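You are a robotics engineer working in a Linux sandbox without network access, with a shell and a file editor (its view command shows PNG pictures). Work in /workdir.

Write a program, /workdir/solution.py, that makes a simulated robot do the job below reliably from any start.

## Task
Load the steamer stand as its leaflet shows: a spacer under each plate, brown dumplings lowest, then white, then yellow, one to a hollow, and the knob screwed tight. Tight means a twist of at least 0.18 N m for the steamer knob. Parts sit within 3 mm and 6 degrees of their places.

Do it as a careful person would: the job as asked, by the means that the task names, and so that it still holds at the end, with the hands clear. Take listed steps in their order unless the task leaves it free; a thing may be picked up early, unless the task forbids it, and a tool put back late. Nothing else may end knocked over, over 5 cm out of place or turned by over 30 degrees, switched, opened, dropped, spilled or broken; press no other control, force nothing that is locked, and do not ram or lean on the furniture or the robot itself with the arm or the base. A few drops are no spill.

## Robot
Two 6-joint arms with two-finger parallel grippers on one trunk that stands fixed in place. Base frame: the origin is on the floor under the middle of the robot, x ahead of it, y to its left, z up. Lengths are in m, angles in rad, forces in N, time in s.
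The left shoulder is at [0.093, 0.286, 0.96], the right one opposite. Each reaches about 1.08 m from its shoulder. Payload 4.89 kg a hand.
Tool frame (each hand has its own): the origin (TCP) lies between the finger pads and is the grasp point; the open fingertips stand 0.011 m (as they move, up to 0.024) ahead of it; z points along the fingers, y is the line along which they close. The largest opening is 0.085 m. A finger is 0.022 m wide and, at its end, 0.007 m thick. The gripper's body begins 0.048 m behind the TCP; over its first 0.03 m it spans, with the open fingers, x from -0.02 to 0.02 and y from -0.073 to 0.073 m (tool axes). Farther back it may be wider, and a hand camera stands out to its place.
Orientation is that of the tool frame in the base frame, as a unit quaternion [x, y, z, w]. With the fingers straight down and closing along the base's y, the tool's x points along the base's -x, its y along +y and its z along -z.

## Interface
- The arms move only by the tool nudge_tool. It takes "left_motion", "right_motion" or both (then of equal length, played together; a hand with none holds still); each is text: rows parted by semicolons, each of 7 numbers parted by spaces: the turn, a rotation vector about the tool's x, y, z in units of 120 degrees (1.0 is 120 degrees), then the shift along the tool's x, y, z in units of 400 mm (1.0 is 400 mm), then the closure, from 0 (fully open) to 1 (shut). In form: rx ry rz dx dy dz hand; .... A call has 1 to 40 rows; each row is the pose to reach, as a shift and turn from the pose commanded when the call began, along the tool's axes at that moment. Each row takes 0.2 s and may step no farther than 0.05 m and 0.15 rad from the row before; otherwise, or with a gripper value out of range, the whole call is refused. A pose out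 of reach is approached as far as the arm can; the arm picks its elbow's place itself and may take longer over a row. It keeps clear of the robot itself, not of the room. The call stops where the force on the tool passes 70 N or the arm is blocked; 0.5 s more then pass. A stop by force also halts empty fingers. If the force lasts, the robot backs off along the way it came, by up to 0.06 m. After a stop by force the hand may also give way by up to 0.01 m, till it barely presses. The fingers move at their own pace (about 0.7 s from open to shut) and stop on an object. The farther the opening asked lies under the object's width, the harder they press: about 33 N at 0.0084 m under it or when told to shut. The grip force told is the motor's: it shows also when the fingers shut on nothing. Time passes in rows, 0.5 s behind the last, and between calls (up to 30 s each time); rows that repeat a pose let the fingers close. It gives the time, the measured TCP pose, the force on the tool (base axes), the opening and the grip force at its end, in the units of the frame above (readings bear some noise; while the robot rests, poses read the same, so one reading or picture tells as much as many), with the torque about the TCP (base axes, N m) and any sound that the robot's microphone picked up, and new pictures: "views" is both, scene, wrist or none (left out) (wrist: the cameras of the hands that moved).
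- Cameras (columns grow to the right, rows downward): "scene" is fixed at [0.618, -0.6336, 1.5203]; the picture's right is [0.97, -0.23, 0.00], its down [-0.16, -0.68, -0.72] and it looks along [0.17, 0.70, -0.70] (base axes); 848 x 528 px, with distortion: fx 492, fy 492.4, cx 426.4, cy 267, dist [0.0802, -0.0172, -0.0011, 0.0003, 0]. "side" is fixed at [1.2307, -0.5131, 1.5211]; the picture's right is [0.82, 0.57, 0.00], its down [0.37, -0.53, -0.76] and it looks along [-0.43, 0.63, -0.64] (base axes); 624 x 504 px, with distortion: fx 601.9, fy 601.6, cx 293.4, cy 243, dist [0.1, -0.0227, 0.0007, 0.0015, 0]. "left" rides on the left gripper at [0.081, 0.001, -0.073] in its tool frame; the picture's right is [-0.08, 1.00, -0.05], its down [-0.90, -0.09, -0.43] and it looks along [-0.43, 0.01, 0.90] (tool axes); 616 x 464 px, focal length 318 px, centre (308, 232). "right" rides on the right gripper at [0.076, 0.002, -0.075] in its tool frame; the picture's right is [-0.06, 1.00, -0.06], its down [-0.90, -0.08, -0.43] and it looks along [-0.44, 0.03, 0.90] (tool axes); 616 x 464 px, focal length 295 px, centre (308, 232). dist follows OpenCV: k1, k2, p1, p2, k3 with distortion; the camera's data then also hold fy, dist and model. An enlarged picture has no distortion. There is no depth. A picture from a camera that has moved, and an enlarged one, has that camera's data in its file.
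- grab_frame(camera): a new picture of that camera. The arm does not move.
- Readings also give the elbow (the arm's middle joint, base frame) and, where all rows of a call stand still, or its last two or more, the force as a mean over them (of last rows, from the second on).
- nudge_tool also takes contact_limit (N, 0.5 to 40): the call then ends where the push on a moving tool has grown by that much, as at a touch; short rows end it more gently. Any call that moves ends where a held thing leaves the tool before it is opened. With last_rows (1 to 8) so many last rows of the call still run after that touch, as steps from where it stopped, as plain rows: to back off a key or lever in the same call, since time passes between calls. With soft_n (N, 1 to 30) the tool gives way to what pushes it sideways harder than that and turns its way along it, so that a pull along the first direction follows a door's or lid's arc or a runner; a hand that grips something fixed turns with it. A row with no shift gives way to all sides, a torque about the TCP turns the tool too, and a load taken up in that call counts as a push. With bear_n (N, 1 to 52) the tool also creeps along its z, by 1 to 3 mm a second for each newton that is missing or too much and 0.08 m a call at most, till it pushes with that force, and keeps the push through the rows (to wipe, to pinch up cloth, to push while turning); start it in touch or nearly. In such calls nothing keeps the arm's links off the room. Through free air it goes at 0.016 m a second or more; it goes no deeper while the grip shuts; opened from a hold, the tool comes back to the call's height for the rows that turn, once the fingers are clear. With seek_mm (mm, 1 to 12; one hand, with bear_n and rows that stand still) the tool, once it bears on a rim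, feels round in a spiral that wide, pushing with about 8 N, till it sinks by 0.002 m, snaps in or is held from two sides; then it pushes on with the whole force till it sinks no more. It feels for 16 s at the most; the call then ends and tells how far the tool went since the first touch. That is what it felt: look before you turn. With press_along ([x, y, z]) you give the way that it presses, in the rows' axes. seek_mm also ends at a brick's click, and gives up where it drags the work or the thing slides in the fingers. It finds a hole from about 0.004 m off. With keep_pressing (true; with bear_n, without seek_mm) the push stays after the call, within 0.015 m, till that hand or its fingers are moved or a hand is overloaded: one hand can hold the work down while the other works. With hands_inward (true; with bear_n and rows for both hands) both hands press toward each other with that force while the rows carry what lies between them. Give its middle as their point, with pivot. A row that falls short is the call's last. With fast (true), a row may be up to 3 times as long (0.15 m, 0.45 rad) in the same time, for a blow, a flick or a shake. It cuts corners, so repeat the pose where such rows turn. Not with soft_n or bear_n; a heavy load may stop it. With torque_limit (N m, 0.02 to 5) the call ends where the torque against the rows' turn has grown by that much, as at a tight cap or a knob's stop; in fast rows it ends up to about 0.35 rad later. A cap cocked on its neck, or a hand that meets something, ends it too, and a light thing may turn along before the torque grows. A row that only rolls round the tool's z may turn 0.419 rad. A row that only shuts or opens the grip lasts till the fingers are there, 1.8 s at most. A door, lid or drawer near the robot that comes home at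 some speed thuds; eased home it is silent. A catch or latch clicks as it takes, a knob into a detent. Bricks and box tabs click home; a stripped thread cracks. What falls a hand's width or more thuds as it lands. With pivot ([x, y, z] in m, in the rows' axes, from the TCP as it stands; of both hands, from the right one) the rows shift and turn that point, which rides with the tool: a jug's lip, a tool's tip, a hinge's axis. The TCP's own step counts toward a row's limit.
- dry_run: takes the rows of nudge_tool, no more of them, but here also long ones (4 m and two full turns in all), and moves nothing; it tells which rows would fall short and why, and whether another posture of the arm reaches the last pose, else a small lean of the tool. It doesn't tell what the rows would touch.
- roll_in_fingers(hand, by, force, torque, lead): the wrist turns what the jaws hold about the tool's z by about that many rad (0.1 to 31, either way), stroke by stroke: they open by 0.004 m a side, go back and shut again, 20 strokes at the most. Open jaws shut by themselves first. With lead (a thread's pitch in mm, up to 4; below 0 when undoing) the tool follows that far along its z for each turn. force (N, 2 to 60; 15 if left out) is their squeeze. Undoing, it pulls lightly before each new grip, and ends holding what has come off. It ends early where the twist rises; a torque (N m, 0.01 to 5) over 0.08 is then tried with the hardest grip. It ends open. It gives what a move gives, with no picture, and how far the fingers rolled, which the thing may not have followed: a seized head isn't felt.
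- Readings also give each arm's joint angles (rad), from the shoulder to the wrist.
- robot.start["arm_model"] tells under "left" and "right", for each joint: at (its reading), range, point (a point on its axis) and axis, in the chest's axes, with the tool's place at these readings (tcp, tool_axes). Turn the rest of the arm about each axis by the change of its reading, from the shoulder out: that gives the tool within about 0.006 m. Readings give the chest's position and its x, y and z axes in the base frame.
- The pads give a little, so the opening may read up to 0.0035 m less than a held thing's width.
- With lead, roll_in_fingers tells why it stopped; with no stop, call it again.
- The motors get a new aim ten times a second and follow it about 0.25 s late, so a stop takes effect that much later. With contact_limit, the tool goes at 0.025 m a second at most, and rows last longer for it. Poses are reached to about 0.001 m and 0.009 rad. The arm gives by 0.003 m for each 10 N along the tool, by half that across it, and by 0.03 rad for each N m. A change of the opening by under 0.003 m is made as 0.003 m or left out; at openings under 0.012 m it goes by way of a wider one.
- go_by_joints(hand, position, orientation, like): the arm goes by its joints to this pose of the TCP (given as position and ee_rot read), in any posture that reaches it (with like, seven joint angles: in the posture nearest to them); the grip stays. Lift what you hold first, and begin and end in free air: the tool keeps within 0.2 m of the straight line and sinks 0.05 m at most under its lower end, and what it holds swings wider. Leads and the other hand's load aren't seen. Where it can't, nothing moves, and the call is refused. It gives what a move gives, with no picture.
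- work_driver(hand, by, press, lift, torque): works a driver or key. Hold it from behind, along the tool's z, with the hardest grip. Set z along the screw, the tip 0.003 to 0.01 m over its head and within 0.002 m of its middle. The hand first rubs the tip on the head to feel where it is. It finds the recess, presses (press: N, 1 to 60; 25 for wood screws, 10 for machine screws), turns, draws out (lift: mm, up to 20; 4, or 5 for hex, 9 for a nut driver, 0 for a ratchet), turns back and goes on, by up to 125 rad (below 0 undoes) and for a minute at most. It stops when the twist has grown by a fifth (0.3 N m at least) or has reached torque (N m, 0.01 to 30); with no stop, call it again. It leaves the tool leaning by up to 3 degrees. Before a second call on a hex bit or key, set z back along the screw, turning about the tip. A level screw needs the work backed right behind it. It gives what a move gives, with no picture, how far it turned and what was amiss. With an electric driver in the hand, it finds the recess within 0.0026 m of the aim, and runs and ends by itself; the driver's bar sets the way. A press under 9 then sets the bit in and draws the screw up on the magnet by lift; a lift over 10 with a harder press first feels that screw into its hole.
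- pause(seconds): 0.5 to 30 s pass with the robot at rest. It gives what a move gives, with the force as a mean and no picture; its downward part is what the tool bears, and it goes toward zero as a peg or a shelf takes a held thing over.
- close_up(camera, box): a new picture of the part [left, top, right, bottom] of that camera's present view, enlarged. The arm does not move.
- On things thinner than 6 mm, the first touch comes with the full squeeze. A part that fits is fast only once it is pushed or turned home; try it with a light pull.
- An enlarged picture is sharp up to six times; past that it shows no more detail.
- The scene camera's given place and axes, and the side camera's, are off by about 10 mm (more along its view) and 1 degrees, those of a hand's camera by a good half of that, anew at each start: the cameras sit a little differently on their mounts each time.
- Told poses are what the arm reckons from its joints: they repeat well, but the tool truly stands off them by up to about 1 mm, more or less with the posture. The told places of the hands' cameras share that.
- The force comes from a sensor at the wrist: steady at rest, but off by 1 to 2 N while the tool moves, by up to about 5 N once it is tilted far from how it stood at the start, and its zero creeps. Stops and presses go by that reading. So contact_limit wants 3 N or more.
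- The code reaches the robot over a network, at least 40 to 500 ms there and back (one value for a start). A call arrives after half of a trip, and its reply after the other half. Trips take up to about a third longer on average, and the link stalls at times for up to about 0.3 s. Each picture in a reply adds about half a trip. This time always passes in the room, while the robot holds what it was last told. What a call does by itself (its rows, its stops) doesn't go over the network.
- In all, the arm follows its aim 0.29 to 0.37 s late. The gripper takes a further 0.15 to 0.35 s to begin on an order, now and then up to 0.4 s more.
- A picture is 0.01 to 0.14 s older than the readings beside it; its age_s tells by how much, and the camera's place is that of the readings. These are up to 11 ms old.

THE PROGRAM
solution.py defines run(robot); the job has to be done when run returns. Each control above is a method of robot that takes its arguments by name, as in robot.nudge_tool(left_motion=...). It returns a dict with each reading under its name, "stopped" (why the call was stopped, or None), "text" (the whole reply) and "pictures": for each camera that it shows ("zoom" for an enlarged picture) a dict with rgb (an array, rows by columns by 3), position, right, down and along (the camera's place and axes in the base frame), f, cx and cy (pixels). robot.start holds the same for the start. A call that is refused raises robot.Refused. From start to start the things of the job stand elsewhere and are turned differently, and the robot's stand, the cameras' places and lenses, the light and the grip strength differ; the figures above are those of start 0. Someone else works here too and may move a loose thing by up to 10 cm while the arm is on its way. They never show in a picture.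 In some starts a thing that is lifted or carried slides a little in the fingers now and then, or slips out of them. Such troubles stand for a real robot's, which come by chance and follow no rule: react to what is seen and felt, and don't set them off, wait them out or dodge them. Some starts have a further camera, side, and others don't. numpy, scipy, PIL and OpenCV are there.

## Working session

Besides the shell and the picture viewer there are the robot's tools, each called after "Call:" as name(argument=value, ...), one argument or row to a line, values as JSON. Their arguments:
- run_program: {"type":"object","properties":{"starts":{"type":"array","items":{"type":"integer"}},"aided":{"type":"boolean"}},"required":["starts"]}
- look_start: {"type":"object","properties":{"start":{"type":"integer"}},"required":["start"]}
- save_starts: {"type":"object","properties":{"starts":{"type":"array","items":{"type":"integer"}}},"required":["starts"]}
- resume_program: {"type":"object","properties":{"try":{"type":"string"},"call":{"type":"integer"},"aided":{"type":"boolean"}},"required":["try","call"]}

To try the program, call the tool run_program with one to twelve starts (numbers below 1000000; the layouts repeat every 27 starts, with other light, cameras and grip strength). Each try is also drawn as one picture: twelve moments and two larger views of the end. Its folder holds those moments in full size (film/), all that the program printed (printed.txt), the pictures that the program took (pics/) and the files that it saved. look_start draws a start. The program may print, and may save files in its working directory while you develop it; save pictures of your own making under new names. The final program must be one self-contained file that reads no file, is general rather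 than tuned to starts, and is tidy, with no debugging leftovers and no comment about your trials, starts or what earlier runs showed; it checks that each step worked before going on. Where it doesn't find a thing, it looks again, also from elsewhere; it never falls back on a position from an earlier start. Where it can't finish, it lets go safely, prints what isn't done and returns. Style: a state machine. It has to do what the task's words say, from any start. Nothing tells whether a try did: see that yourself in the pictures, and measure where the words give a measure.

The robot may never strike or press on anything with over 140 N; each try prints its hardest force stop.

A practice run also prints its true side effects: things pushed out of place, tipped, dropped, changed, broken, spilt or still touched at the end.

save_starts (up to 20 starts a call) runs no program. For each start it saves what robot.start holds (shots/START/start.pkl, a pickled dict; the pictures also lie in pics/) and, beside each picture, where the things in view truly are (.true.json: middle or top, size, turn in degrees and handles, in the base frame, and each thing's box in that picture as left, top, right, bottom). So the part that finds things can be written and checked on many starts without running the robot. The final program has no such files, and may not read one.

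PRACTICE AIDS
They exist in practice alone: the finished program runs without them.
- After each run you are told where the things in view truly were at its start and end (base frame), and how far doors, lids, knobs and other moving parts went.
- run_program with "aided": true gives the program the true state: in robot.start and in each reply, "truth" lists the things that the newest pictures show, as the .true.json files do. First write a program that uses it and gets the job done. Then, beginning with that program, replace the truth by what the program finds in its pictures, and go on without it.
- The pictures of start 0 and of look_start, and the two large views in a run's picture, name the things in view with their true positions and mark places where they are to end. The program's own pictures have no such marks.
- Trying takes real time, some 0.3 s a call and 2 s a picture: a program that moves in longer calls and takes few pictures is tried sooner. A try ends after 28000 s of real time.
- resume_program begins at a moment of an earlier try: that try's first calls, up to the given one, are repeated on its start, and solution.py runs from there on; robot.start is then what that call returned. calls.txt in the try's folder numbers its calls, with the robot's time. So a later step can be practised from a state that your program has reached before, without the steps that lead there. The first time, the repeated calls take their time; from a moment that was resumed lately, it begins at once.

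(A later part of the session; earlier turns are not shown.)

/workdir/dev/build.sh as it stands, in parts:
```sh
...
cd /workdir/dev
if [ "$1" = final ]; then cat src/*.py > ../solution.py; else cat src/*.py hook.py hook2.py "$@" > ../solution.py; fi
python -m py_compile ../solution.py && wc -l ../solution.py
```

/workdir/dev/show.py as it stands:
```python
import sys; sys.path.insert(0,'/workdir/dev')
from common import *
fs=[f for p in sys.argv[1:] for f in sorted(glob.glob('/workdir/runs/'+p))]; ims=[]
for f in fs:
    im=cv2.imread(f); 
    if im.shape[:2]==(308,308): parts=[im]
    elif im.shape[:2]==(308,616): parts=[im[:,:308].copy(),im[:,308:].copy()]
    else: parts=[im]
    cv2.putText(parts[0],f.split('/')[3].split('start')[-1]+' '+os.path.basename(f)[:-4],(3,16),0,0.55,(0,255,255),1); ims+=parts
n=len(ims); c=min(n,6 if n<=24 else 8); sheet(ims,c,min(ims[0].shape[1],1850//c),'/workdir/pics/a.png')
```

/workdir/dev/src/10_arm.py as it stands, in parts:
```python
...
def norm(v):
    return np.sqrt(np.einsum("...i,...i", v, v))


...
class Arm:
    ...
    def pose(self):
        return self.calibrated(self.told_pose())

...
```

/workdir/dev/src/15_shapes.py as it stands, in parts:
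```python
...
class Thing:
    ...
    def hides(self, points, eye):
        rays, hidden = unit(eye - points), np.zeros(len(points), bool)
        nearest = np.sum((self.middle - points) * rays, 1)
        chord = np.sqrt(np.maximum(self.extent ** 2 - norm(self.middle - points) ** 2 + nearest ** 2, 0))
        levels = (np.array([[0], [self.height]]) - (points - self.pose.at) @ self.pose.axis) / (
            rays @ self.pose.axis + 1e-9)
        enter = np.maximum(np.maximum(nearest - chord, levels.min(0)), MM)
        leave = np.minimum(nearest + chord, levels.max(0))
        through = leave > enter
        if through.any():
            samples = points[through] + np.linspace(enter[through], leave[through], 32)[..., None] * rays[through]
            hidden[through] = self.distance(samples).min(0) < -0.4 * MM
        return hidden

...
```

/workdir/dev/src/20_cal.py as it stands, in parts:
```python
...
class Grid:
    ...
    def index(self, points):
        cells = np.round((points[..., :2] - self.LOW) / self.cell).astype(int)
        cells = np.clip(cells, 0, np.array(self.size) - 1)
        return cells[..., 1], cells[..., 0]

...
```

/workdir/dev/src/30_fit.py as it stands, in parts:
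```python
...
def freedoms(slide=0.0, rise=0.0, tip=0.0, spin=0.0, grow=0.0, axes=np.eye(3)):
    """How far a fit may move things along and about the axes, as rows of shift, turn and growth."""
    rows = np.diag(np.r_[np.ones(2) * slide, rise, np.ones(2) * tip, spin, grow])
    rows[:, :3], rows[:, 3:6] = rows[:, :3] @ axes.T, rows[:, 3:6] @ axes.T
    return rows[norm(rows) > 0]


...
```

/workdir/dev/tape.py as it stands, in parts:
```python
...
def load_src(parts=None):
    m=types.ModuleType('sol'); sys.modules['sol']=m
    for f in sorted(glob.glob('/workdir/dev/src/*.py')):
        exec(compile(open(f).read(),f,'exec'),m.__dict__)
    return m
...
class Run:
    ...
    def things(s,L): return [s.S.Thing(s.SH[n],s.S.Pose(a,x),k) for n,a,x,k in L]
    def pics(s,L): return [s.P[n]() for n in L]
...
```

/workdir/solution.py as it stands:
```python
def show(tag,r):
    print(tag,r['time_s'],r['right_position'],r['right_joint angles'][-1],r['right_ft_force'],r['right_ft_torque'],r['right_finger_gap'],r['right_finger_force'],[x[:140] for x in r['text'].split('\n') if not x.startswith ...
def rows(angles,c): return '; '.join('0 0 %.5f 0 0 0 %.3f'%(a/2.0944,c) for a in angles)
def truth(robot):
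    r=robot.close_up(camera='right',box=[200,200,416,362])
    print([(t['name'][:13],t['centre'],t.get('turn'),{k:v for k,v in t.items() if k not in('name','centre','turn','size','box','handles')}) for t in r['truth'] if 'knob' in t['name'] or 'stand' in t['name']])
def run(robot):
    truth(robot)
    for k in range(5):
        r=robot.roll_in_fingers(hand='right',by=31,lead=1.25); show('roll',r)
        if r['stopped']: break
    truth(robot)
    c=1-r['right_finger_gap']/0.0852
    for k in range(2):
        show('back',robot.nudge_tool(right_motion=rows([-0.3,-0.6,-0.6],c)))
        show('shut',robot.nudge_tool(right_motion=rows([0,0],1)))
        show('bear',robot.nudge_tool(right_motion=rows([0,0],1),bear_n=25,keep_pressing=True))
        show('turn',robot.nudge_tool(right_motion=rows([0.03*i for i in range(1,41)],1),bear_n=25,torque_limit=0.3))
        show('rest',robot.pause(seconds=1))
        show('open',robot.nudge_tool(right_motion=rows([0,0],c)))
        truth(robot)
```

```bash
cd /workdir; python - <<'E'
s=open('solution.py').read()
i=s.index('def run')
s=s[:i].replace("def rows(angles,c): return '; '.join('0 0 %.5f 0 0 0 %.3f'%(a/2.0944,c) for a in angles)","def rows(angles,c,dz=0): return '; '.join('0 0 %.5f 0 0 %.5f %.3f'%(a/2.0944,dz/0.4,c) for a in angles)")+'''def run(robot):
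    for k in range(5):
        r=robot.roll_in_fingers(hand='right',by=31,lead=1.25,torque=0.08); show('roll',r)
        if r['stopped']: break
    truth(robot)
    c=1-r['right_finger_gap']/0.0852
    for k in range(3):
        show('back',robot.nudge_tool(right_motion=rows([-0.3,-0.3],c)))
        show('shut',robot.nudge_tool(right_motion=rows([0,0],1)))
        show('bear',robot.nudge_tool(right_motion=rows([0,0],1,0.0035)))
        show('turn',robot.nudge_tool(right_motion=rows([0.04*i for i in range(1,26)],1),torque_limit=0.3))
        show('open',robot.nudge_tool(right_motion=rows([0,0],c,-0.0035)))
        truth(robot)
'''
open('solution.py','w').write(s)
E
cd runs; grep -nE "!!|load cpu|aside|^SURVEY|^EXAMINE|   #|^   gap" 028_start11/log.txt | cut -c1-150 | awk '/yellow/{f=1} f' | head -90
```

```text
371:   right yellow dumpling [ 0.945 -0.386  0.755] att [60. -0.  0.] load cpu 1.2
378:   gap 36.4 squeeze 1.2 force [-0.8, -0.4, 0.1] att [59.9 -0.2  0.1]
383:   gap 36.4 squeeze 1.0 force [-0.4, -0.6, 0.8] att [15.2 -0.1  0.3]
385:   gap 36.4 squeeze 1.6 force [-0.8, -0.4, 1.5] att [15.2 -0.1  0.3]
395:   right yellow dumpling [ 0.98  -0.331  0.755] att [-0. 16.  0.] load cpu 0.8
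402:   gap 35.6 squeeze 0.4 force [-0.8, -0.5, -0.2] att [ 0.3 16.  -0. ]
406:  !! Setback('the yellow dumpling is not in the fingers')
408:SURVEY  #438 t=753.0
423:EXAMINE  #472 t=811.3
429:   right yellow dumpling [ 0.956 -0.341  0.755] att [-0. -0.  0.] load cpu 0.9
436:   gap 36.0 squeeze 2.3 force [-0.1, -0.3, 0.5] att [ 0.1 -0.   0.2]
441:   gap 36.0 squeeze 1.8 force [0.0, 0.1, 0.8] att [15.2  2.1  0.2]
443:   gap 36.0 squeeze 2.4 force [-0.4, -0.8, 1.0] att [15.2  2.1  0.2]
450:   right yellow dumpling [ 0.966 -0.212  0.755] att [-60.  16.   0.] load cpu 0.6
457:   gap 36.0 squeeze 0.1 force [-1.0, -0.4, 0.2] att [-59.9  16.   -0.2]
461:  !! Setback('the yellow dumpling is not in the fingers')
463:SURVEY  #528 t=915.6
476:EXAMINE  #562 t=974.2
482:   right yellow dumpling [ 0.966 -0.212  0.755] att [-45.  16.   0.] load cpu 0.6
489:  !! Setback('the yellow dumpling is not seen in the fingers')
493:SURVEY  #590 t=1041.1
506:EXAMINE  #624 t=1099.2
512:   right yellow dumpling [ 0.966 -0.213  0.755] att [-45.  16.   0.] load cpu 0.6
519:  !! Setback('the yellow dumpling is not seen in the fingers')
523:SURVEY  #652 t=1166.5
536:EXAMINE  #686 t=1223.6
542:   right yellow dumpling [ 0.966 -0.213  0.755] att [-60.  16.   0.] load cpu 0.6
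549:   gap 36.0 squeeze 1.0 force [-1.6, -0.3, 0.3] att [-60.   16.1  -0.1]
554:   gap 36.0 squeeze 1.4 force [0.0, -1.1, 0.1] att [45.  16.1 -0. ]
556:   gap 36.0 squeeze 0.8 force [-0.2, -1.1, 0.5] att [44.9 16.1  0. ]
563:   right yellow dumpling [ 0.984 -0.26   0.755] att [-0. 16.  0.] load cpu 0.3
570:   gap 35.6 squeeze 0.1 force [-1.0, -1.1, 0.4] att [-0.2 16.1  0.1]
574:  !! Setback('the yellow dumpling is not in the fingers')
576:SURVEY  #744 t=1330.7
589:EXAMINE  #778 t=1388.3
595:   right knob [ 0.736 -0.151  0.752] att [20. 15.  0.] aside [ 0.68  -0.165  0.732] cpu 1.5
602:   gap 34.0 squeeze 34.9 force [-0.3, -1.5, 0.3] att [20.  15.   0.1]
606:   gap 34.0 squeeze 34.7 force [-1.1, -1.4, 0.7] att [ 5.2 15.   0.1]
608:   gap 34.0 squeeze 34.1 force [-0.8, -1.4, 0.7] att [ 5.2 15.   0.1]
612:   right knob [ 0.68  -0.165  0.752] att [15. -0.  0.] aside [ 0.68  -0.165  0.732] cpu 1.3
619:   gap 34.4 squeeze 34.8 force [-0.3, -0.7, 0.8] att [15.2  0.1 -0.1]
623:   gap 34.4 squeeze 34.8 force [-0.8, -0.5, 0.8] att [15.2  0.1 -0.1]
625:   gap 34.4 squeeze 35.2 force [-0.2, -0.4, 1.4] att [15.2  0.1 -0.1]
629:   right knob [ 0.68  -0.165  0.752] att [15. -0.  0.] aside [ 0.68  -0.165  0.732] cpu 1.3
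636:   gap 34.4 squeeze 34.3 force [-0.5, -0.7, 0.7] att [14.9  0.1 -0.1]
640:   gap 34.4 squeeze 35.3 force [-0.4, -0.6, 1.2] att [15.1 -0.3  0.2]
642:   gap 34.4 squeeze 34.7 force [-0.5, -0.8, 1.7] att [15.1 -0.3  0.2]
646:   right knob [ 0.68  -0.165  0.752] att [15. -0.  0.] aside [ 0.68  -0.165  0.732] cpu 1.3
653:   gap 34.4 squeeze 35.0 force [-0.5, -0.7, 0.7] att [15.1  0.1 -0.1]
657:   gap 34.4 squeeze 34.8 force [-1.0, -1.0, 1.3] att [15.1  0.1 -0.1]
659:   gap 34.4 squeeze 34.5 force [-0.2, -1.0, 1.7] att [15.1  0.1 -0.1]
663:   right knob [ 0.68  -0.165  0.752] att [15. -0.  0.] aside [ 0.68  -0.165  0.732] cpu 1.4
670:   gap 34.4 squeeze 34.8 force [-0.4, -0.9, 0.7] att [15.1  0.1 -0.1]
674:   gap 34.4 squeeze 34.8 force [-0.8, -0.6, 0.8] att [15.1  0.1 -0.1]
676:   gap 34.4 squeeze 35.3 force [-0.2, -0.5, 1.5] att [15.1  0.1 -0.1]
680:   right knob [ 0.68  -0.165  0.752] att [15. -0.  0.] aside [ 0.68  -0.165  0.732] cpu 1.3
687:   gap 34.4 squeeze 34.8 force [-0.5, -1.0, 0.9] att [15.1 -0.2  0.2]
691:   gap 34.4 squeeze 34.4 force [-0.7, -0.3, 0.7] att [15.1 -0.1  0.2]
693:   gap 34.4 squeeze 34.4 force [-0.5, -0.9, 2.3] att [15.1 -0.2  0.2]
697:   right knob [ 0.68  -0.165  0.752] att [15. -0.  0.] aside [ 0.68  -0.165  0.732] cpu 1.3
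704:   gap 34.4 squeeze 34.6 force [-0.6, -0.7, 1.1] att [15.1  0.2 -0.2]
708:   gap 34.4 squeeze 34.9 force [-0.4, -0.9, 1.2] att [15.1  0.2 -0.2]
710:   gap 34.4 squeeze 34.6 force [-0.4, -0.7, 2.2] att [15.1  0.2 -0.2]
714:   right knob [ 0.68  -0.165  0.752] att [15. -0.  0.] aside [ 0.68  -0.165  0.732] cpu 1.3
721:   gap 34.4 squeeze 34.7 force [-0.7, -0.6, 0.9] att [15.2 -0.2  0.2]
725:   gap 34.4 squeeze 34.1 force [-0.7, -0.6, 1.1] att [15.1 -0.6  0.5]
727:   gap 34.4 squeeze 35.3 force [-1.0, -0.7, 2.1] att [15.1 -0.6  0.5]
731:   right knob [ 0.68  -0.165  0.752] att [15. -0.  0.] aside [ 0.68  -0.165  0.732] cpu 1.2
738:   gap 34.4 squeeze 34.4 force [-1.1, -0.8, 1.3] att [14.9  0.1 -0.1]
742:   gap 34.4 squeeze 34.7 force [-0.8, -0.9, 0.9] att [14.9  0.1 -0.1]
744:   gap 34.4 squeeze 34.7 force [-0.8, -1.2, 1.6] att [14.9  0.1 -0.1]
748:   right knob [ 0.68  -0.165  0.752] att [15. -0.  0.] aside [ 0.68  -0.165  0.732] cpu 1.2
755:   gap 34.4 squeeze 34.4 force [-0.5, -0.9, 1.0] att [14.9  0.1 -0.1]
759:   gap 34.4 squeeze 34.8 force [-0.6, -1.1, 1.3] att [14.9  0.1 -0.1]
761:   gap 34.4 squeeze 34.8 force [-0.7, -0.7, 2.2] att [14.9  0.1 -0.1]
765:   right knob [ 0.68  -0.165  0.752] att [15. -0.  0.] aside [ 0.68  -0.165  0.732] cpu 1.2
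772:   gap 34.4 squeeze 34.7 force [-0.6, -0.6, 0.9] att [14.9 -0.  -0.1]
776:   gap 34.4 squeeze 34.6 force [-0.8, -0.8, 0.8] att [14.9 -0.  -0.1]
778:   gap 34.4 squeeze 34.3 force [-0.9, -0.5, 1.8] att [14.9 -0.  -0.1]
782:   right knob [ 0.68  -0.165  0.752] att [15. -0.  0.] aside [ 0.68  -0.165  0.732] cpu 1.2
789:   gap 34.4 squeeze 34.8 force [-0.9, -0.8, 1.3] att [14.9 -0.  -0.1]
793:   gap 34.4 squeeze 34.8 force [-1.2, -0.8, 0.8] att [14.9 -0.  -0.1]
795:   gap 34.4 squeeze 34.9 force [-0.6, -0.6, 2.1] att [14.9 -0.  -0.1]
799:   right knob [ 0.68  -0.165  0.752] att [15. -0.  0.] aside [ 0.68  -0.165  0.732] cpu 1.3
806:   gap 34.4 squeeze 35.1 force [-0.9, -1.0, 1.2] att [14.9 -0.  -0.1]
810:   gap 34.4 squeeze 35.3 force [-1.1, -0.5, 1.4] att [14.9 -0.4  0.2]
812:   gap 34.4 squeeze 34.3 force [-0.7, -0.5, 1.9] att [14.9 -0.4  0.2]
816:   right knob [ 0.68  -0.165  0.752] att [15. -0.  0.] aside [ 0.68  -0.165  0.732] cpu 1.3
823:   gap 34.4 squeeze 34.2 force [-0.9, -0.4, 1.1] att [14.9 -0.  -0.1]
827:   gap 34.4 squeeze 34.0 force [-1.2, -0.6, 1.2] att [14.9 -0.  -0.1]
```

Call:
resume_program(
  try="028_start12",
  call=495,
  aided=true,
)

```text
start 12: the program ran to its end; ended at 1081 s after 22 calls; force stops 0; side effects: the hand isn't clear of ds knob; picture: runs/030_start12/film.png
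truly, at the start (base frame, m): steamer stand middle [0.941, 0.113, 0.827], turned 139.0 degrees; spacer tube middle [0.642, -0.039, 0.749], turned -57.0 degrees; steamer plate middle [0.728, 0.141, 0.752], turned -16.0 degrees; jaggery dumpling middle [0.748, -0.315, 0.752], turned -70.0 degrees; jaggery dumpling middle [0.679, -0.25, 0.752], turned 93.0 degrees; jaggery dumpling middle [0.66, -0.201, 0.752], turned 33.0 degrees; jaggery dumpling middle [0.727, -0.25, 0.752], turned -20.0 degrees; spacer tube middle [0.895, -0.471, 0.749], turned 174.0 degrees; steamer plate middle [0.749, 0.38, 0.752], turned -29.0 degrees; rice dumpling middle [0.787, -0.235, 0.756], turned 138.0 degrees; rice dumpling middle [0.707, -0.372, 0.756], turned -136.0 degrees; rice dumpling middle [0.691, -0.308, 0.756], turned 97.0 degrees; rice dumpling middle [0.81, -0.307, 0.756], turned -4.0 degrees; spacer tube middle [0.664, 0.042, 0.749], turned -157.0 degrees; steamer plate middle [1.035, 0.308, 0.752], turned -74.0 degrees; saffron dumpling middle [0.742, -0.197, 0.759], turned 24.0 degrees
truly, at the end (base frame, m): steamer stand middle [0.8, -0.03, 0.827], turned 123.0 degrees; steamer plate middle [0.8, -0.03, 0.836], turned -61.0 degrees; jaggery dumpling middle [0.82, -0.065, 0.784], turned -85.0 degrees; jaggery dumpling middle [0.836, -0.01, 0.784], turned -177.0 degrees; jaggery dumpling middle [0.764, -0.05, 0.784], turned 3.0 degrees; jaggery dumpling middle [0.78, 0.005, 0.784], turned 25.0 degrees; steamer plate middle [0.8, -0.03, 0.785], turned -60.0 degrees; rice dumpling middle [0.781, 0.005, 0.839], turned -134.0 degrees; rice dumpling middle [0.763, -0.05, 0.839], turned -121.0 degrees; rice dumpling middle [0.836, -0.012, 0.839], turned 95.0 degrees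; rice dumpling middle [0.82, -0.066, 0.839], turned -22.0 degrees; steamer plate middle [0.8, -0.03, 0.887], turned -61.0 degrees; saffron dumpling middle [0.836, -0.012, 0.892], turned 69.0 degrees; saffron dumpling middle [0.819, -0.066, 0.892], turned 37.0 degrees; saffron dumpling middle [0.764, -0.05, 0.892], turned 13.0 degrees; saffron dumpling middle [0.781, 0.006, 0.892], turned -99.0 degrees
.625 [-0.9, -1.0, -0.6] [0.15, -0.16, 0.02] 0.0443 0.1 ['fingers rolled: 15.708', 'strokes: 6']
roll 1054.3 [0.7999, -0.0302, 0.9431] 1.319 [-1.6, -0.9, -0.7] [0.15, -0.25, 0.01] 0.0443 0.0 ['fingers rolled: 2.269', 'strokes: 3', 'stopped: the twist at the wrist rose to the torque asked for']
[('steamer stand', [0.8, -0.03, 0.827], None, {'yaw': 122.0, 'tilt': 0, 'foot_top_z': [0.738, 0.915]})]
back 1056.2 [0.7998, -0.0302, 0.943] 1.019 [-1.0, -1.2, -0.6] [0.17, -0.19, 0.01] 0.0443 0.0 []
shut 1058.1 [0.7998, -0.0302, 0.943] 1.019 [-1.0, -1.0, -0.4] [0.16, -0.21, 0.03] 0.0295 32.8 []
bear 1059.5 [0.7998, -0.0302, 0.943] 1.019 [-2.0, -1.4, 4.5] [0.19, -0.19, 0.0] 0.0295 32.7 []
turn 1063.8 [0.7998, -0.0302, 0.9429] 1.276 [-1.0, -1.4, 0.4] [0.29, -0.16, -0.23] 0.0295 32.6 ['stopped in row 8 (right hand): the torque grew by the amount asked; the commanded pose is now the measured one']
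open 1065.2 [0.7997, -0.0302, 0.9462] 1.274 [-1.2, -1.1, -0.5] [0.15, -0.22, 0.0] 0.0443 0.1 []
[('steamer stand', [0.8, -0.03, 0.827], None, {'yaw': 122.0, 'tilt': 0, 'foot_top_z': [0.738, 0.915]})]
back 1067.0 [0.7997, -0.0302, 0.9462] 0.974 [-1.5, -1.2, -0.7] [0.18, -0.25, 0.01] 0.0443 0.1 []
shut 1068.8 [0.7996, -0.0302, 0.9462] 0.974 [-1.3, -1.3, -0.3] [0.19, -0.22, 0.03] 0.0295 33.0 []
bear 1070.1 [0.7996, -0.0302, 0.9462] 0.974 [-1.7, -1.6, 5.0] [0.19, -0.15, 0.02] 0.0295 32.6 []
turn 1071.6 [0.7996, -0.0302, 0.9462] 1.031 [-1.2, -1.0, -0.9] [0.18, -0.23, -0.26] 0.0295 32.9 ['stopped in row 3 (right hand): the torque grew by the amount asked; the commanded pose is now the measured one']
open 1073.0 [0.7997, -0.0301, 0.9495] 1.019 [-1.3, -0.6, -0.8] [0.08, -0.2, 0.0] 0.0443 0.1 []
[('steamer stand', [0.8, -0.03, 0.827], None, {'yaw': 123.0, 'tilt': 0, 'foot_top_z': [0.738, 0.915]})]
back 1074.8 [0.7997, -0.0301, 0.9496] 0.717 [-1.9, -1.7, -1.0] [0.24, -0.3, 0.0] 0.0443 0.0 []
shut 1076.6 [0.7996, -0.0301, 0.9496] 0.719 [-1.9, -1.9, -0.6] [0.23, -0.26, 0.02] 0.0295 32.9 []
bear 1077.9 [0.7996, -0.0301, 0.9496] 0.719 [-2.2, -2.2, 4.5] [0.23, -0.22, 0.01] 0.0295 32.9 []
turn 1079.2 [0.7996, -0.0301, 0.9496] 0.742 [-1.1, -0.6, -0.4] [0.14, -0.24, -0.24] 0.0295 32.7 ['stopped in row 3 (right hand): the torque grew by the amount asked; the commanded pose is now the measured one']
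open 1080.5 [0.7997, -0.0299, 0.9529] 0.731 [-1.5, -1.2, -0.3] [0.18, -0.23, 0.01] 0.0443 0.1 []
[('steamer stand', [0.8, -0.03, 0.827], None, {'yaw': 123.0, 'tilt': 0, 'foot_top_z': [0.738, 0.915]})]
```

```bash
cd /workdir/runs; sed -n '395,407p;450,462p;482,492p;563,594p' 028_start11/log.txt | cut -c1-170 | grep -vE "^(APPROACH|PLAN)"; python - <<'E'
import pickle,glob
for d in sorted(glob.glob('/workdir/runs/028*')):
    b=pickle.load(open(sorted(glob.glob(d+'/bench*'))[0],'rb')); print(d[-7:],round(b['scale'],3))
E
```

```text
   right yellow dumpling [ 0.98  -0.331  0.755] att [-0. 16.  0.] load cpu 0.8
  fit200 yellow q=0.82 at [ 0.9791 -0.3309  0.7551] moved [-0.5  0.1  0. ] tilt 0.0 
GRASP  #420 t=723.9
  fit201 yellow q=0.83 at [ 0.9791 -0.3309  0.7551] moved [0.1 0.  0. ] tilt 0.0 
  fit202 yellow q=0.82 at [ 0.9803 -0.3307  0.7793] moved [ 0.8  0.  -1.2] tilt 0.1 
  fit203 yellow q=0.85 at [ 0.9822 -0.3307  0.778 ] moved [ 2.8  0.  -2.5] tilt 0.8 
   gap 35.6 squeeze 0.4 force [-0.8, -0.5, -0.2] att [ 0.3 16.  -0. ]
CARRY  #429 t=735.6
  fit204 yellow q=0.23 at [ 0.8454 -0.0175  0.9526] moved [-0.2  0.6 -0.6] tilt 0.2 
  fit205 yellow q=0.37 at [ 0.8471 -0.0162  0.9634] moved [ 1.5  1.9 10.2] tilt 5.0 
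  !! Setback('the yellow dumpling is not in the fingers')
RECOVER  #436 t=745.3
   right yellow dumpling [ 0.966 -0.212  0.755] att [-60.  16.   0.] load cpu 0.6
  fit233 yellow q=0.85 at [ 0.9656 -0.2117  0.7551] moved [-0.3  0.2  0. ] tilt 0.0 truth: d=[-0.4  0.3  1.1] tilt=0
GRASP  #508 t=883.9
  fit234 yellow q=0.85 at [ 0.9656 -0.2117  0.7551] moved [-0.  0.  0.] tilt 0.0 truth: d=[-0.4  0.3  1.1] tilt=0
  fit235 yellow q=0.36 at [ 0.9666 -0.2114  0.7798] moved [ 0.5  0.2 -0.1] tilt 0.5 truth: d=[ 0.6  0.6 25.8] tilt=0
  fit236 yellow q=0.87 at [ 0.9658 -0.2122  0.7552] moved [ -0.2  -0.6 -24.7] tilt 0.3 truth: d=[-0.2 -0.2  1.2] tilt=0
   gap 36.0 squeeze 0.1 force [-1.0, -0.4, 0.2] att [-59.9  16.   -0.2]
CARRY  #519 t=897.6
  fit237 yellow q=0.27 at [0.7873 0.0147 0.9493] moved [-0.  -0.1  0.6] tilt 0.1 
  fit238 yellow q=0.36 at [0.7954 0.0173 0.9304] moved [  8.    2.5 -18.3] tilt 5.8 
  !! Setback('the yellow dumpling is not in the fingers')
RECOVER  #526 t=908.0
   right yellow dumpling [ 0.966 -0.212  0.755] att [-45.  16.   0.] load cpu 0.6
  fit254 yellow q=0.84 at [ 0.9656 -0.212   0.7551] moved [-0.1 -0.   0. ] tilt 0.0 truth: d=[-0.4  0.   1.1] tilt=0
GRASP  #573 t=1012.0
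  fit255 yellow q=0.84 at [ 0.9656 -0.212   0.7551] moved [-0. -0.  0.] tilt 0.0 truth: d=[-0.4  0.   1.1] tilt=0
  fit256 yellow q=0.00 at [ 0.9661 -0.2122  0.7802] moved [-0.  0.  0.] tilt 0.0 truth: d=[ 0.1 -0.2  1.2] tilt=0
  fit257 yellow q=0.00 at [ 0.9661 -0.2122  0.7802] moved [-0.  0.  0.] tilt 0.0 truth: d=[ 0.1 -0.2  1.2] tilt=0
  !! Setback('the yellow dumpling is not seen in the fingers')
RECOVER  #584 t=1025.8
PUT_BACK  #584 t=1025.8
RECOVER  #588 t=1033.9
   right yellow dumpling [ 0.984 -0.26   0.755] att [-0. 16.  0.] load cpu 0.3
  fit302 yellow q=0.79 at [ 0.9837 -0.2595  0.7551] moved [-0.   0.2  0. ] tilt 0.0 
GRASP  #721 t=1296.1
  fit303 yellow q=0.81 at [ 0.9837 -0.2595  0.7551] moved [-0. -0.  0.] tilt 0.0 
  fit304 yellow q=0.21 at [ 0.9837 -0.2592  0.7797] moved [ 0.   0.4 -0.2] tilt 0.0 
  fit305 yellow q=0.83 at [ 0.984  -0.2598  0.7544] moved [  0.3  -0.2 -25.5] tilt 1.7 
   gap 35.6 squeeze 0.1 force [-1.0, -1.1, 0.4] att [-0.2 16.1  0.1]
CARRY  #735 t=1313.1
  fit306 yellow q=0.30 at [0.7873 0.0149 0.9498] moved [ 0.3 -0.3  0.1] tilt 0.3 
  fit307 yellow q=0.30 at [0.7897 0.0165 0.937 ] moved [  2.7   1.3 -12.7] tilt 5.2 
  !! Setback('the yellow dumpling is not in the fingers')
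RECOVER  #742 t=1323.0
SURVEY  #744 t=1330.7
  fit308 stand+17 q=0.60 at [ 0.8009 -0.0301  0.8341] moved [ 0.2 -0.2  0. ] tilt 0.0 truth: d=[-0.1 -0.1  1.1] tilt=0
  fit309 stand+17 q=0.22 at [ 0.8601 -0.0718  0.8341] moved [ 59.4 -41.9   0. ] tilt 0.0 
  fit310 stand+17 q=0.14 at [ 1.0538 -0.3323  0.8341] moved [ 253.1 -302.4    0. ] tilt 0.0 
  fit311 yellow q=0.76 at [ 0.8441 -0.0187  0.9091] moved [-2.1 -0.7  0. ] tilt 0.0 
  fit312 yellow q=0.22 at [0.7921 0.0165 0.9091] moved [3.3 1.3 0. ] tilt 0.0 
  fit313 yellow q=0.82 at [ 0.7549 -0.0431  0.9091] moved [-0.7 -0.8  0. ] tilt 0.0 
  fit314 yellow q=0.22 at [0.7921 0.0165 0.9091] moved [3.3 1.3 0. ] tilt 0.0 
  fit315 yellow q=0.72 at [ 0.8124 -0.0762  0.9091] moved [-0.7 -0.8  0. ] tilt 0.0 truth: d=[-0.6 -0.2  0.1] tilt=0
  fit316 yellow q=0.22 at [0.7921 0.0165 0.9091] moved [3.3 1.3 0. ] tilt 0.0 
  fit317 yellow q=0.68 at [ 0.9838 -0.2599  0.7551] moved [1.3 0.1 0. ] tilt 0.0 
  fit318 knob q=0.69 at [ 0.7361 -0.1508  0.7516] moved [-0.4  1.2  0. ] tilt 0.0 
EXAMINE  #778 t=1388.3
  fit319 yellow q=0.70 at [ 0.9835 -0.2597  0.7551] moved [-0.3  0.2  0. ] tilt 0.0 
  fit320 yellow q=0.76 at [ 0.9831 -0.259   0.7369] moved [ -0.7   0.9 -18.2] tilt 174.7 
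  fit321 yellow q=0.75 at [ 0.9838 -0.2591  0.7368] moved [ 0.8 -0.  -0.1] tilt 175.7 
  fit322 yellow q=0.73 at [ 0.9834 -0.2595  0.7549] moved [-0.4  0.6  4.1] tilt 1.6 
start10 1.03
start11 1.073
start12 0.932
start13 1.058
start17 1.076
_start4 0.923
```

```bash
cd /workdir/runs; for s in 17 4; do echo == $s; grep -n "!!" 028_start$s/log.txt | grep -v "knob \(does\|is not seen\)" | while IFS=: read n rest; do sed -n "$((n-9)),$((n))p" 028_start$s/log.txt | cut -c1-160; echo; done; done; cd ../dev; python show.py '028_start11/f25[56]*'
```

```text
== 17
  fit29 stand q=0.72 at [0.7559 0.045  0.8521] moved [0.9 0.  0. ] tilt 0.0 truth: d=[0.9 0.  0.1] tilt=0
PLAN  #56 t=96.5
   left knob [1.022 0.088 0.769] att [-10.  28.   0.] aside [ 0.695 -0.12   0.749] cpu 4.5
APPROACH  #56 t=96.5
  fit30 knob q=0.76 at [1.0224 0.0878 0.7694] moved [0.4 0.3 0. ] tilt 0.0 
GRASP  #59 t=106.8
  fit31 knob q=0.41 at [1.0224 0.0878 0.7694] moved [-0.  0.  0.] tilt 0.0 
  fit32 knob q=0.21 at [1.0228 0.0881 0.7944] moved [0.4 0.1 0.1] tilt 0.1 
  fit33 knob q=0.38 at [1.0356 0.085  0.7976] moved [13.2 -3.   3.4] tilt 9.1 
  !! Setback('the knob is not in the fingers')

  fit174 stand+9 q=0.66 at [0.7551 0.0448 0.8521] moved [-0.2  0.4 -0. ] tilt 0.0 truth: d=[0.1 0.8 0.1] tilt=0
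   gap 33.9 squeeze 1.7 force [-0.6, -0.5, -1.0] att [54.9  0.1  0.2]
LOWER  #356 t=602.0
   gap 33.9 squeeze 1.3 force [-0.5, -0.8, 1.1] att [54.9  0.2  0.1]
RELEASE  #357 t=605.9
INSPECT  #359 t=609.0
  fit175 white  q=0.18 at [0.7995 0.0511 0.8669] moved [-2.  -1.8 -0. ] tilt 0.0 
  fit176 white  q=0.14 at [0.7484 0.0911 0.8669] moved [ 1.4 -0.1 -0. ] tilt 0.0 
  fit177 white  q=0.90 at [ 0.7621 -0.0042  0.8669] moved [-1.1 -2.7 -0. ] tilt 0.0 truth: d=[ 0.1  0.8 -0.1] tilt=0
  !! Setback('the white dumpling is not seen in its place')

== 4
INSPECT  #71 t=123.0
PLAN  #71 t=123.0
   right spacer [ 0.665 -0.075  0.76 ] att [20. 38.  0.] load cpu 3.6
APPROACH  #71 t=123.0
  fit36 spacer q=0.90 at [ 0.6646 -0.0743  0.7595] moved [-0.   0.3  0. ] tilt 0.0 truth: d=[0.6 0.7 0.5] tilt=0
GRASP  #74 t=130.4
  fit37 spacer q=0.60 at [ 0.6646 -0.0743  0.7595] moved [0. 0. 0.] tilt 0.0 
  fit38 spacer q=0.41 at [ 0.6641 -0.0729  0.7839] moved [ 0.2  1.3 -0.8] tilt 0.0 
  fit39 spacer q=0.33 at [ 0.6605 -0.0759  0.778 ] moved [-3.4 -1.7 -6.7] tilt 9.5 
  !! Setback('the spacer is not in the fingers')

GRASP  #237 t=397.6
  fit122 brown  q=0.88 at [ 0.8758 -0.1074  0.7623] moved [ 0.1 -0.   0. ] tilt 0.0 truth: d=[-0.2 -0.4  0.3] tilt=0
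  fit123 brown  q=0.84 at [ 0.8766 -0.1075  0.787 ] moved [ 0.2 -0.1  0.4] tilt 0.3 truth: d=[0.6 0.5 0. ] tilt=0
  fit124 brown  q=0.84 at [ 0.8764 -0.1074  0.7871] moved [0.1 0.  0.5] tilt 2.7 truth: d=[0.4 0.6 0.1] tilt=0
   gap 31.5 squeeze 0.9 force [0.4, 0.1, 0.3] att [ 0.3 -8.2  0.2]
CARRY  #246 t=406.9
   #247 nudge_tool t=411.7: heard: thud
  fit125 brown  q=0.28 at [0.8108 0.0158 0.8407] moved [-0.2 -0.   0.7] tilt 0.1 
  fit126 brown  q=0.35 at [0.8098 0.0128 0.8494] moved [-1.2 -3.   9.4] tilt 3.9 
  !! Setback('the brown dumpling is not in the fingers')
```

View /workdir/pics/a.png

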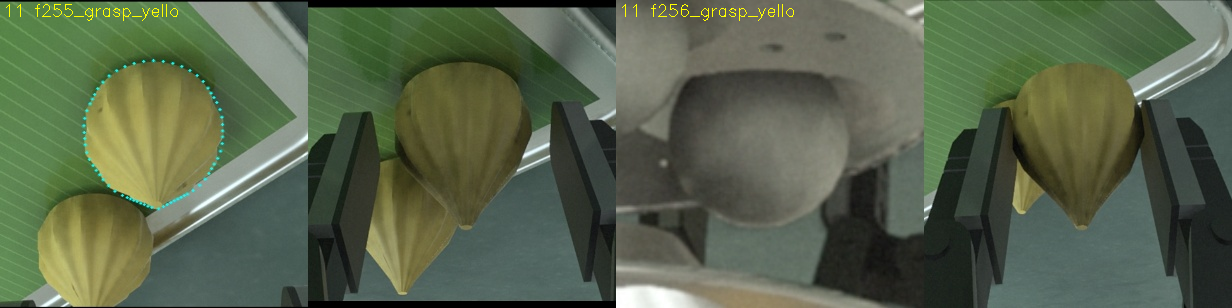

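```bash
cd /workdir/runs; n=$(grep -n "white dumpling is not seen" 028_start17/log.txt | cut -d: -f1); sed -n "$((n-20)),$((n-9))p" 028_start17/log.txt | cut -c1-160;  sed -n "$((n)),$((n+60))p" 028_start17/log.txt | grep -E "white|^[A-Z]" | head -12 | cut -c1-160; cd ../dev; sed -n 30,80p tape.py; cat t11.py
```

```text
   right white dumpling [ 0.9   -0.169  0.771] att [45. -0.  0.] load cpu 1.7
APPROACH  #338 t=579.6
  fit168 white  q=0.96 at [ 0.8996 -0.1696  0.7707] moved [-0.1 -0.4  0. ] tilt 0.0 truth: d=[-0.4  0.4  0.7] tilt=0
GRASP  #341 t=586.7
  fit169 white  q=0.91 at [ 0.8996 -0.1697  0.7707] moved [-0.  -0.1  0. ] tilt 0.0 truth: d=[-0.4  0.3  0.7] tilt=0
  fit170 white  q=0.68 at [ 0.9009 -0.1699  0.796 ] moved [ 0.8 -0.5 -0.2] tilt 0.0 truth: d=[ 0.9 -0.9  0. ] tilt=0
  fit171 white  q=0.86 at [ 0.9019 -0.1674  0.7929] moved [ 1.7  1.9 -3.3] tilt 0.0 truth: d=[ 1.9  1.6 -3.1] tilt=0
   gap 33.9 squeeze 1.2 force [-0.7, -0.3, -1.0] att [44.9 -0.1 -0. ]
CARRY  #351 t=597.8
  fit172 white  q=0.64 at [ 0.7632 -0.0023  0.9075] moved [ 0.3 -0.1 -0.1] tilt 0.2 truth: d=[ 1.2  2.7 -2.5] tilt=0
  fit173 white  q=0.65 at [ 0.7614 -0.0036  0.9098] moved [-1.4 -1.4  2.2] tilt 1.1 truth: d=[-0.6  1.4 -0.2] tilt=0
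  fit174 stand+9 q=0.66 at [0.7551 0.0448 0.8521] moved [-0.2  0.4 -0. ] tilt 0.0 truth: d=[0.1 0.8 0.1] tilt=0
  !! Setback('the white dumpling is not seen in its place')
RECOVER  #361 t=609.0
SURVEY  #363 t=615.7
  fit181 white  q=0.20 at [0.7996 0.0547 0.8669] moved [-1.8  2.4 -0. ] tilt 0.0 
  fit182 white  q=0.24 at [0.7463 0.092  0.8669] moved [-0.8  1.5 -0. ] tilt 0.0 
  fit183 white  q=0.77 at [0.7098 0.0365 0.8669] moved [ 1.   0.3 -0. ] tilt 0.0 truth: d=[-0.2  0.5 -0.1] tilt=0
  fit184 white  q=0.20 at [0.7996 0.0547 0.8669] moved [-1.8  2.4 -0. ] tilt 0.0 
  fit185 white  q=0.23 at [0.7465 0.092  0.8669] moved [-0.5  1.5 -0. ] tilt 0.0 
  fit186 white  q=0.84 at [ 0.7621 -0.0042  0.8669] moved [-1.1 -2.  -0. ] tilt 0.0 truth: d=[ 0.1  0.8 -0.1] tilt=0
  fit187 white  q=0.20 at [0.7996 0.0547 0.8669] moved [-1.8  2.4 -0. ] tilt 0.0 
  fit188 white  q=0.23 at [0.7465 0.092  0.8669] moved [-0.5  1.5 -0. ] tilt 0.0 
  fit190 white  q=0.94 at [ 0.8816 -0.317   0.7707] moved [-0.4 -0.   0. ] tilt 0.0 truth: d=[ 0.6 -0.   0.7] tilt=0
            def mk(rd=rd,kw=kw,rep=rep):
                body.readings=rd; p=S.Picture(getattr(body,kw['camera']),withrgb(list(rep['pictures'].values())[0])); p.truth=rep.get('truth'); return p
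            P[n]=mk
    return body,P,T
def calibrated(S,d):
    body,P,T=offline(S,d); pics=[P[n]() for n in sorted(P)[:16]]; c=f'/workdir/dev/cache/{os.path.basename(d)}.pkl'
    if not os.path.exists(c):
        z=np.mean([S.table_height_by_parallax(pics[k],pics[k+2],0.77) for k in(0,1)]); z,e=S.calibrate(body.arms,pics,z)
        pickle.dump((z,[(a.mount_error,a.joint_errors,a.mount) for a in body.arms]),open(c,'wb'))
    z,A=pickle.load(open(c,'rb'))
    for a,v in zip(body.arms,A): a.mount_error,a.joint_errors,a.mount=v
    for p in pics: p.correct()
    return body,pics,z,P,T
NAMES={'steamer stand':'STAND','spacer tube':'SPACER','steamer plate':'PLATE','jaggery dumpling':'BROWN','rice dumpling':'WHITE','saffron dumpling':'YELLOW','steamer knob':'KNOB'}
def true_things(S,tr,k=None):
    k=k or [t for t in tr if t['name']=='steamer stand'][0]['size'][2]/0.1907
    return [S.Thing(getattr(S,NAMES[t['name']]),S.Pose([*t['centre'][:2],t['foot_top_z'][0]],S.turn(S.UP*t['yaw']*S.DEG)),k) for t in tr if t['name'] in NAMES]
def overlay(S,p,things,others=(),crop=None,size=300,text=None):
    im=np.ascontiguousarray(p.rgb[...,::-1]); o=np.zeros(2); k=1
    if crop:
        c=p.project(things[0].middle); r=max(things[0].extent*p.pixels_per_metre(things[0].middle)*crop,4); k=size/(2*r); o=c-r
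        im=cv2.warpAffine(im,np.array([[k,0,-k*o[0]],[0,k,-k*o[1]]]),(size,size),flags=cv2.INTER_CUBIC)
    im=gam(im,0.8)
    for t in things:
        P,N=t.outline(p); v=S.visible(P,p,list(things)+list(others))
        for u in (p.project(P[v])-o)*k: cv2.circle(im,tuple(int(x) for x in np.round(u*16)),20,(255,255,0),-1,cv2.LINE_AA,4)
    if text: cv2.putText(im,text,(4,24 if not crop else 16),0,0.8 if not crop else 0.5,(0,255,255),2 if not crop else 1)
    return im
def read_pk(f):
    f=open(f,'rb'); L=[]
    while True:
        try: L.append(pickle.load(f))
        except Exception: return L
class Run:
    def __init__(s,S,d):
        s.S=S; s.d=d=glob.glob('/workdir/runs/'+d)[0] if not d.startswith('/') else d; s.body,s.P,s.T=offline(S,d); s.SH={x.name:x for x in (S.STAND,S.SPACER,S.PLATE,S.KNOB,*S.DUMPLINGS)}
        s.b=b=pickle.load(open(sorted(glob.glob(d+'/bench*.pkl'))[0],'rb'))
        for a,v in zip(s.body.arms,b['arms']): a.mount_error,a.joint_errors,a.mount,a.table_colour=S.Pose(*v[:2]),v[2],S.Pose(*v[3:5]),v[5]
        s.fits={f['k']:f for f in read_pk(d+'/fits.pkl')}; s.name=d.split('start')[-1]
    def things(s,L): return [s.S.Thing(s.SH[n],s.S.Pose(a,x),k) for n,a,x,k in L]
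    def pics(s,L): return [s.P[n]() for n in L]
    def bench(s,i=0):
        S=s.S; b=pickle.load(open(sorted(glob.glob(s.d+'/bench*.pkl'))[i],'rb')); B=S.Bench(b['table']); B.scale,B.relief,B.room,B.grid=b['scale'],np.float64(b['relief']),np.float64(b['room']),S.Grid(0.0015)
        L=s.things(b['things']); B.stack,B.loose=L[:b['n']],L[b['n']:]; return B
    def true(s,f,t):
        c=[x for x in (f['truth'] or []) if getattr(s.S,NAMES.get(x['name'],'UP')) is t.shape]
        x=min(c,key=lambda x:np.linalg.norm(x['centre']-t.middle),default=None)
        return x if x and np.linalg.norm(x['centre']-t.middle)<0.03 else None
# redo the i-th survey of a run offline:  run:i ...
from tape import *
import time
S=load_src(); ims=[]
for a in sys.argv[1:]:
    d,i=a.split(':'); R=Run(S,d); i=int(i); B=R.bench(i); N=int(sorted(glob.glob(R.d+'/bench*.pkl'))[i][-8:-4])
    ns=[n for n,name,kw,rep in R.T if name=='grab_frame' and n<=N]; ns=ns[:22] if i==0 else ns[-20:]
    O=S.Overview(R.pics(ns),B.table); t0=time.time(); f0=S.Bench.identify_fallen; L=[]
    def f(s,g,p):
        q,t=f0(s,g,p); L.append('%s %.2f %s t%.0f'%(t.shape.name[:2],q,np.round(t.middle,3),t.pose.tilt/S.DEG)); return q,t
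    S.Bench.identify_fallen=f; B.survey(O); S.Bench.identify_fallen=f0
    print(a,'%.0fs'%(time.time()-t0),'missing',{s.name:B.missing(s) for s in R.SH.values() if B.missing(s)},'; '.join(L))
    for t in B.doubtful: ims+=[overlay(S,p,[t],B.things([t]),crop=2.5,text=a) for p in O.nearest_pictures(t.top,B.stack)[:3]]
if ims: sheet(ims,6,300,'/workdir/pics/a.png')
```

```bash
cd /workdir/dev; python - <<'E'
import re
s=open('src/15_shapes.py').read()
s=s.replace("leave = np.minimum(nearest + chord, levels.max(0))","leave = np.min([nearest + chord, levels.max(0), norm(eye - points)], 0)")
open('src/15_shapes.py','w').write(s)
E
cat > t12.py <<'E'
from tape import *
S=load_src(); MM=1e-3
for d in sorted(glob.glob('/workdir/runs/028*')):
    R=Run(S,d); out={}
    sz={}
    for t in R.T[0][3]['truth']: sz.setdefault(t['name'][:7],set()).add(tuple(np.round(np.array(t['size'])*1e3/R.b['scale'],1)))
    for k,f in R.fits.items():
        th=R.things(f['out'])[0]
        if f['state']=='grasp' and th.shape.soft and len(f['rows'])==2:
            F=S.Fit([th],R.pics(f['pics']),S.freedoms(slide=1.5*MM,rise=1*MM,grow=0.03),R.things(f['others']))
            out.setdefault(th.shape.name[:1],[]).append('%.3f/%.1f'%(F.thing.scale/th.scale,(F.thing.pose.at[2]-th.pose.at[2])*1e3))
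    print(R.name,round(R.b['scale'],3),{k:' '.join(v[:4]) for k,v in out.items()}); print('    ',{k:[tuple(map(float,x)) for x in v] for k,v in sz.items() if k[0] in 'jr' or k[:2]=='sa'})
E
python t12.py
```

```text
10 1.03 {'b': '1.016/-0.3 1.012/0.1 1.012/-0.4 1.011/-0.1', 'w': '0.992/-0.6 0.989/-0.1 0.995/-0.7 0.986/0.2', 'y': '0.993/-0.1 0.992/0.1 0.992/0.1 0.993/-0.1'}
     {'jaggery': [(35.9, 35.9, 22.3)], 'rice du': [(34.0, 34.0, 31.1)], 'saffron': [(35.9, 35.9, 35.9)]}
11 1.073 {'b': '1.009/0.1 1.009/-0.1 1.016/-0.4 1.006/0.5', 'w': '0.994/-1.1 0.987/0.1 0.993/-1.0 0.994/-0.8', 'y': '0.990/0.2 0.985/-0.0 0.994/-0.6 0.987/0.2'}
     {'jaggery': [(36.3, 36.3, 22.4)], 'rice du': [(33.5, 33.5, 31.7)], 'saffron': [(35.4, 35.4, 36.3)]}
12 0.932 {'b': '1.014/0.2 1.017/0.4 1.018/-0.1 1.015/0.0', 'w': '0.991/0.7 0.994/0.3 0.993/0.4 0.994/0.3', 'y': '0.998/-0.0 0.998/0.6 0.994/0.6 1.001/0.2'}
     {'jaggery': [(36.5, 36.5, 22.5)], 'rice du': [(33.3, 33.3, 31.1)], 'saffron': [(35.4, 35.4, 36.5)]}
13 1.058 {'b': '1.013/-0.5 1.007/0.3 1.009/0.1 1.009/-0.1', 'w': '0.990/-0.4 0.985/0.3 0.988/-0.3 0.992/-0.5', 'y': '0.994/-0.0 0.990/0.1 0.991/-0.2 0.992/-0.4'}
     {'jaggery': [(35.9, 35.9, 21.7)], 'rice du': [(34.0, 34.0, 31.2)], 'saffron': [(35.9, 35.9, 35.9)]}
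17 1.076 {'b': '1.009/0.3 1.013/0.2 1.017/-0.2 1.013/0.1', 'w': '0.992/-0.3 0.993/-0.5 0.993/-0.5 0.992/-0.3', 'y': '0.993/0.3 0.996/-0.3 0.992/0.1 0.989/0.2'}
     {'jaggery': [(36.2, 36.2, 22.3)], 'rice du': [(33.5, 33.5, 31.6)], 'saffron': [(35.3, 35.3, 36.2)]}
4 0.923 {'b': '1.014/0.1 1.018/-0.6 1.016/-0.0 1.011/0.3', 'w': '0.995/-0.3 0.986/0.8 0.989/0.5 0.992/0.0', 'y': '0.994/0.0 0.996/-0.4 0.992/-0.1 0.997/0.1'}
     {'jaggery': [(35.7, 35.7, 21.7)], 'rice du': [(33.6, 33.6, 31.4)], 'saffron': [(35.7, 35.7, 35.7)]}
```

```bash
cd /workdir/dev; python show.py '028_start17/f17[0-3]*'
```

```text
(no output)
```

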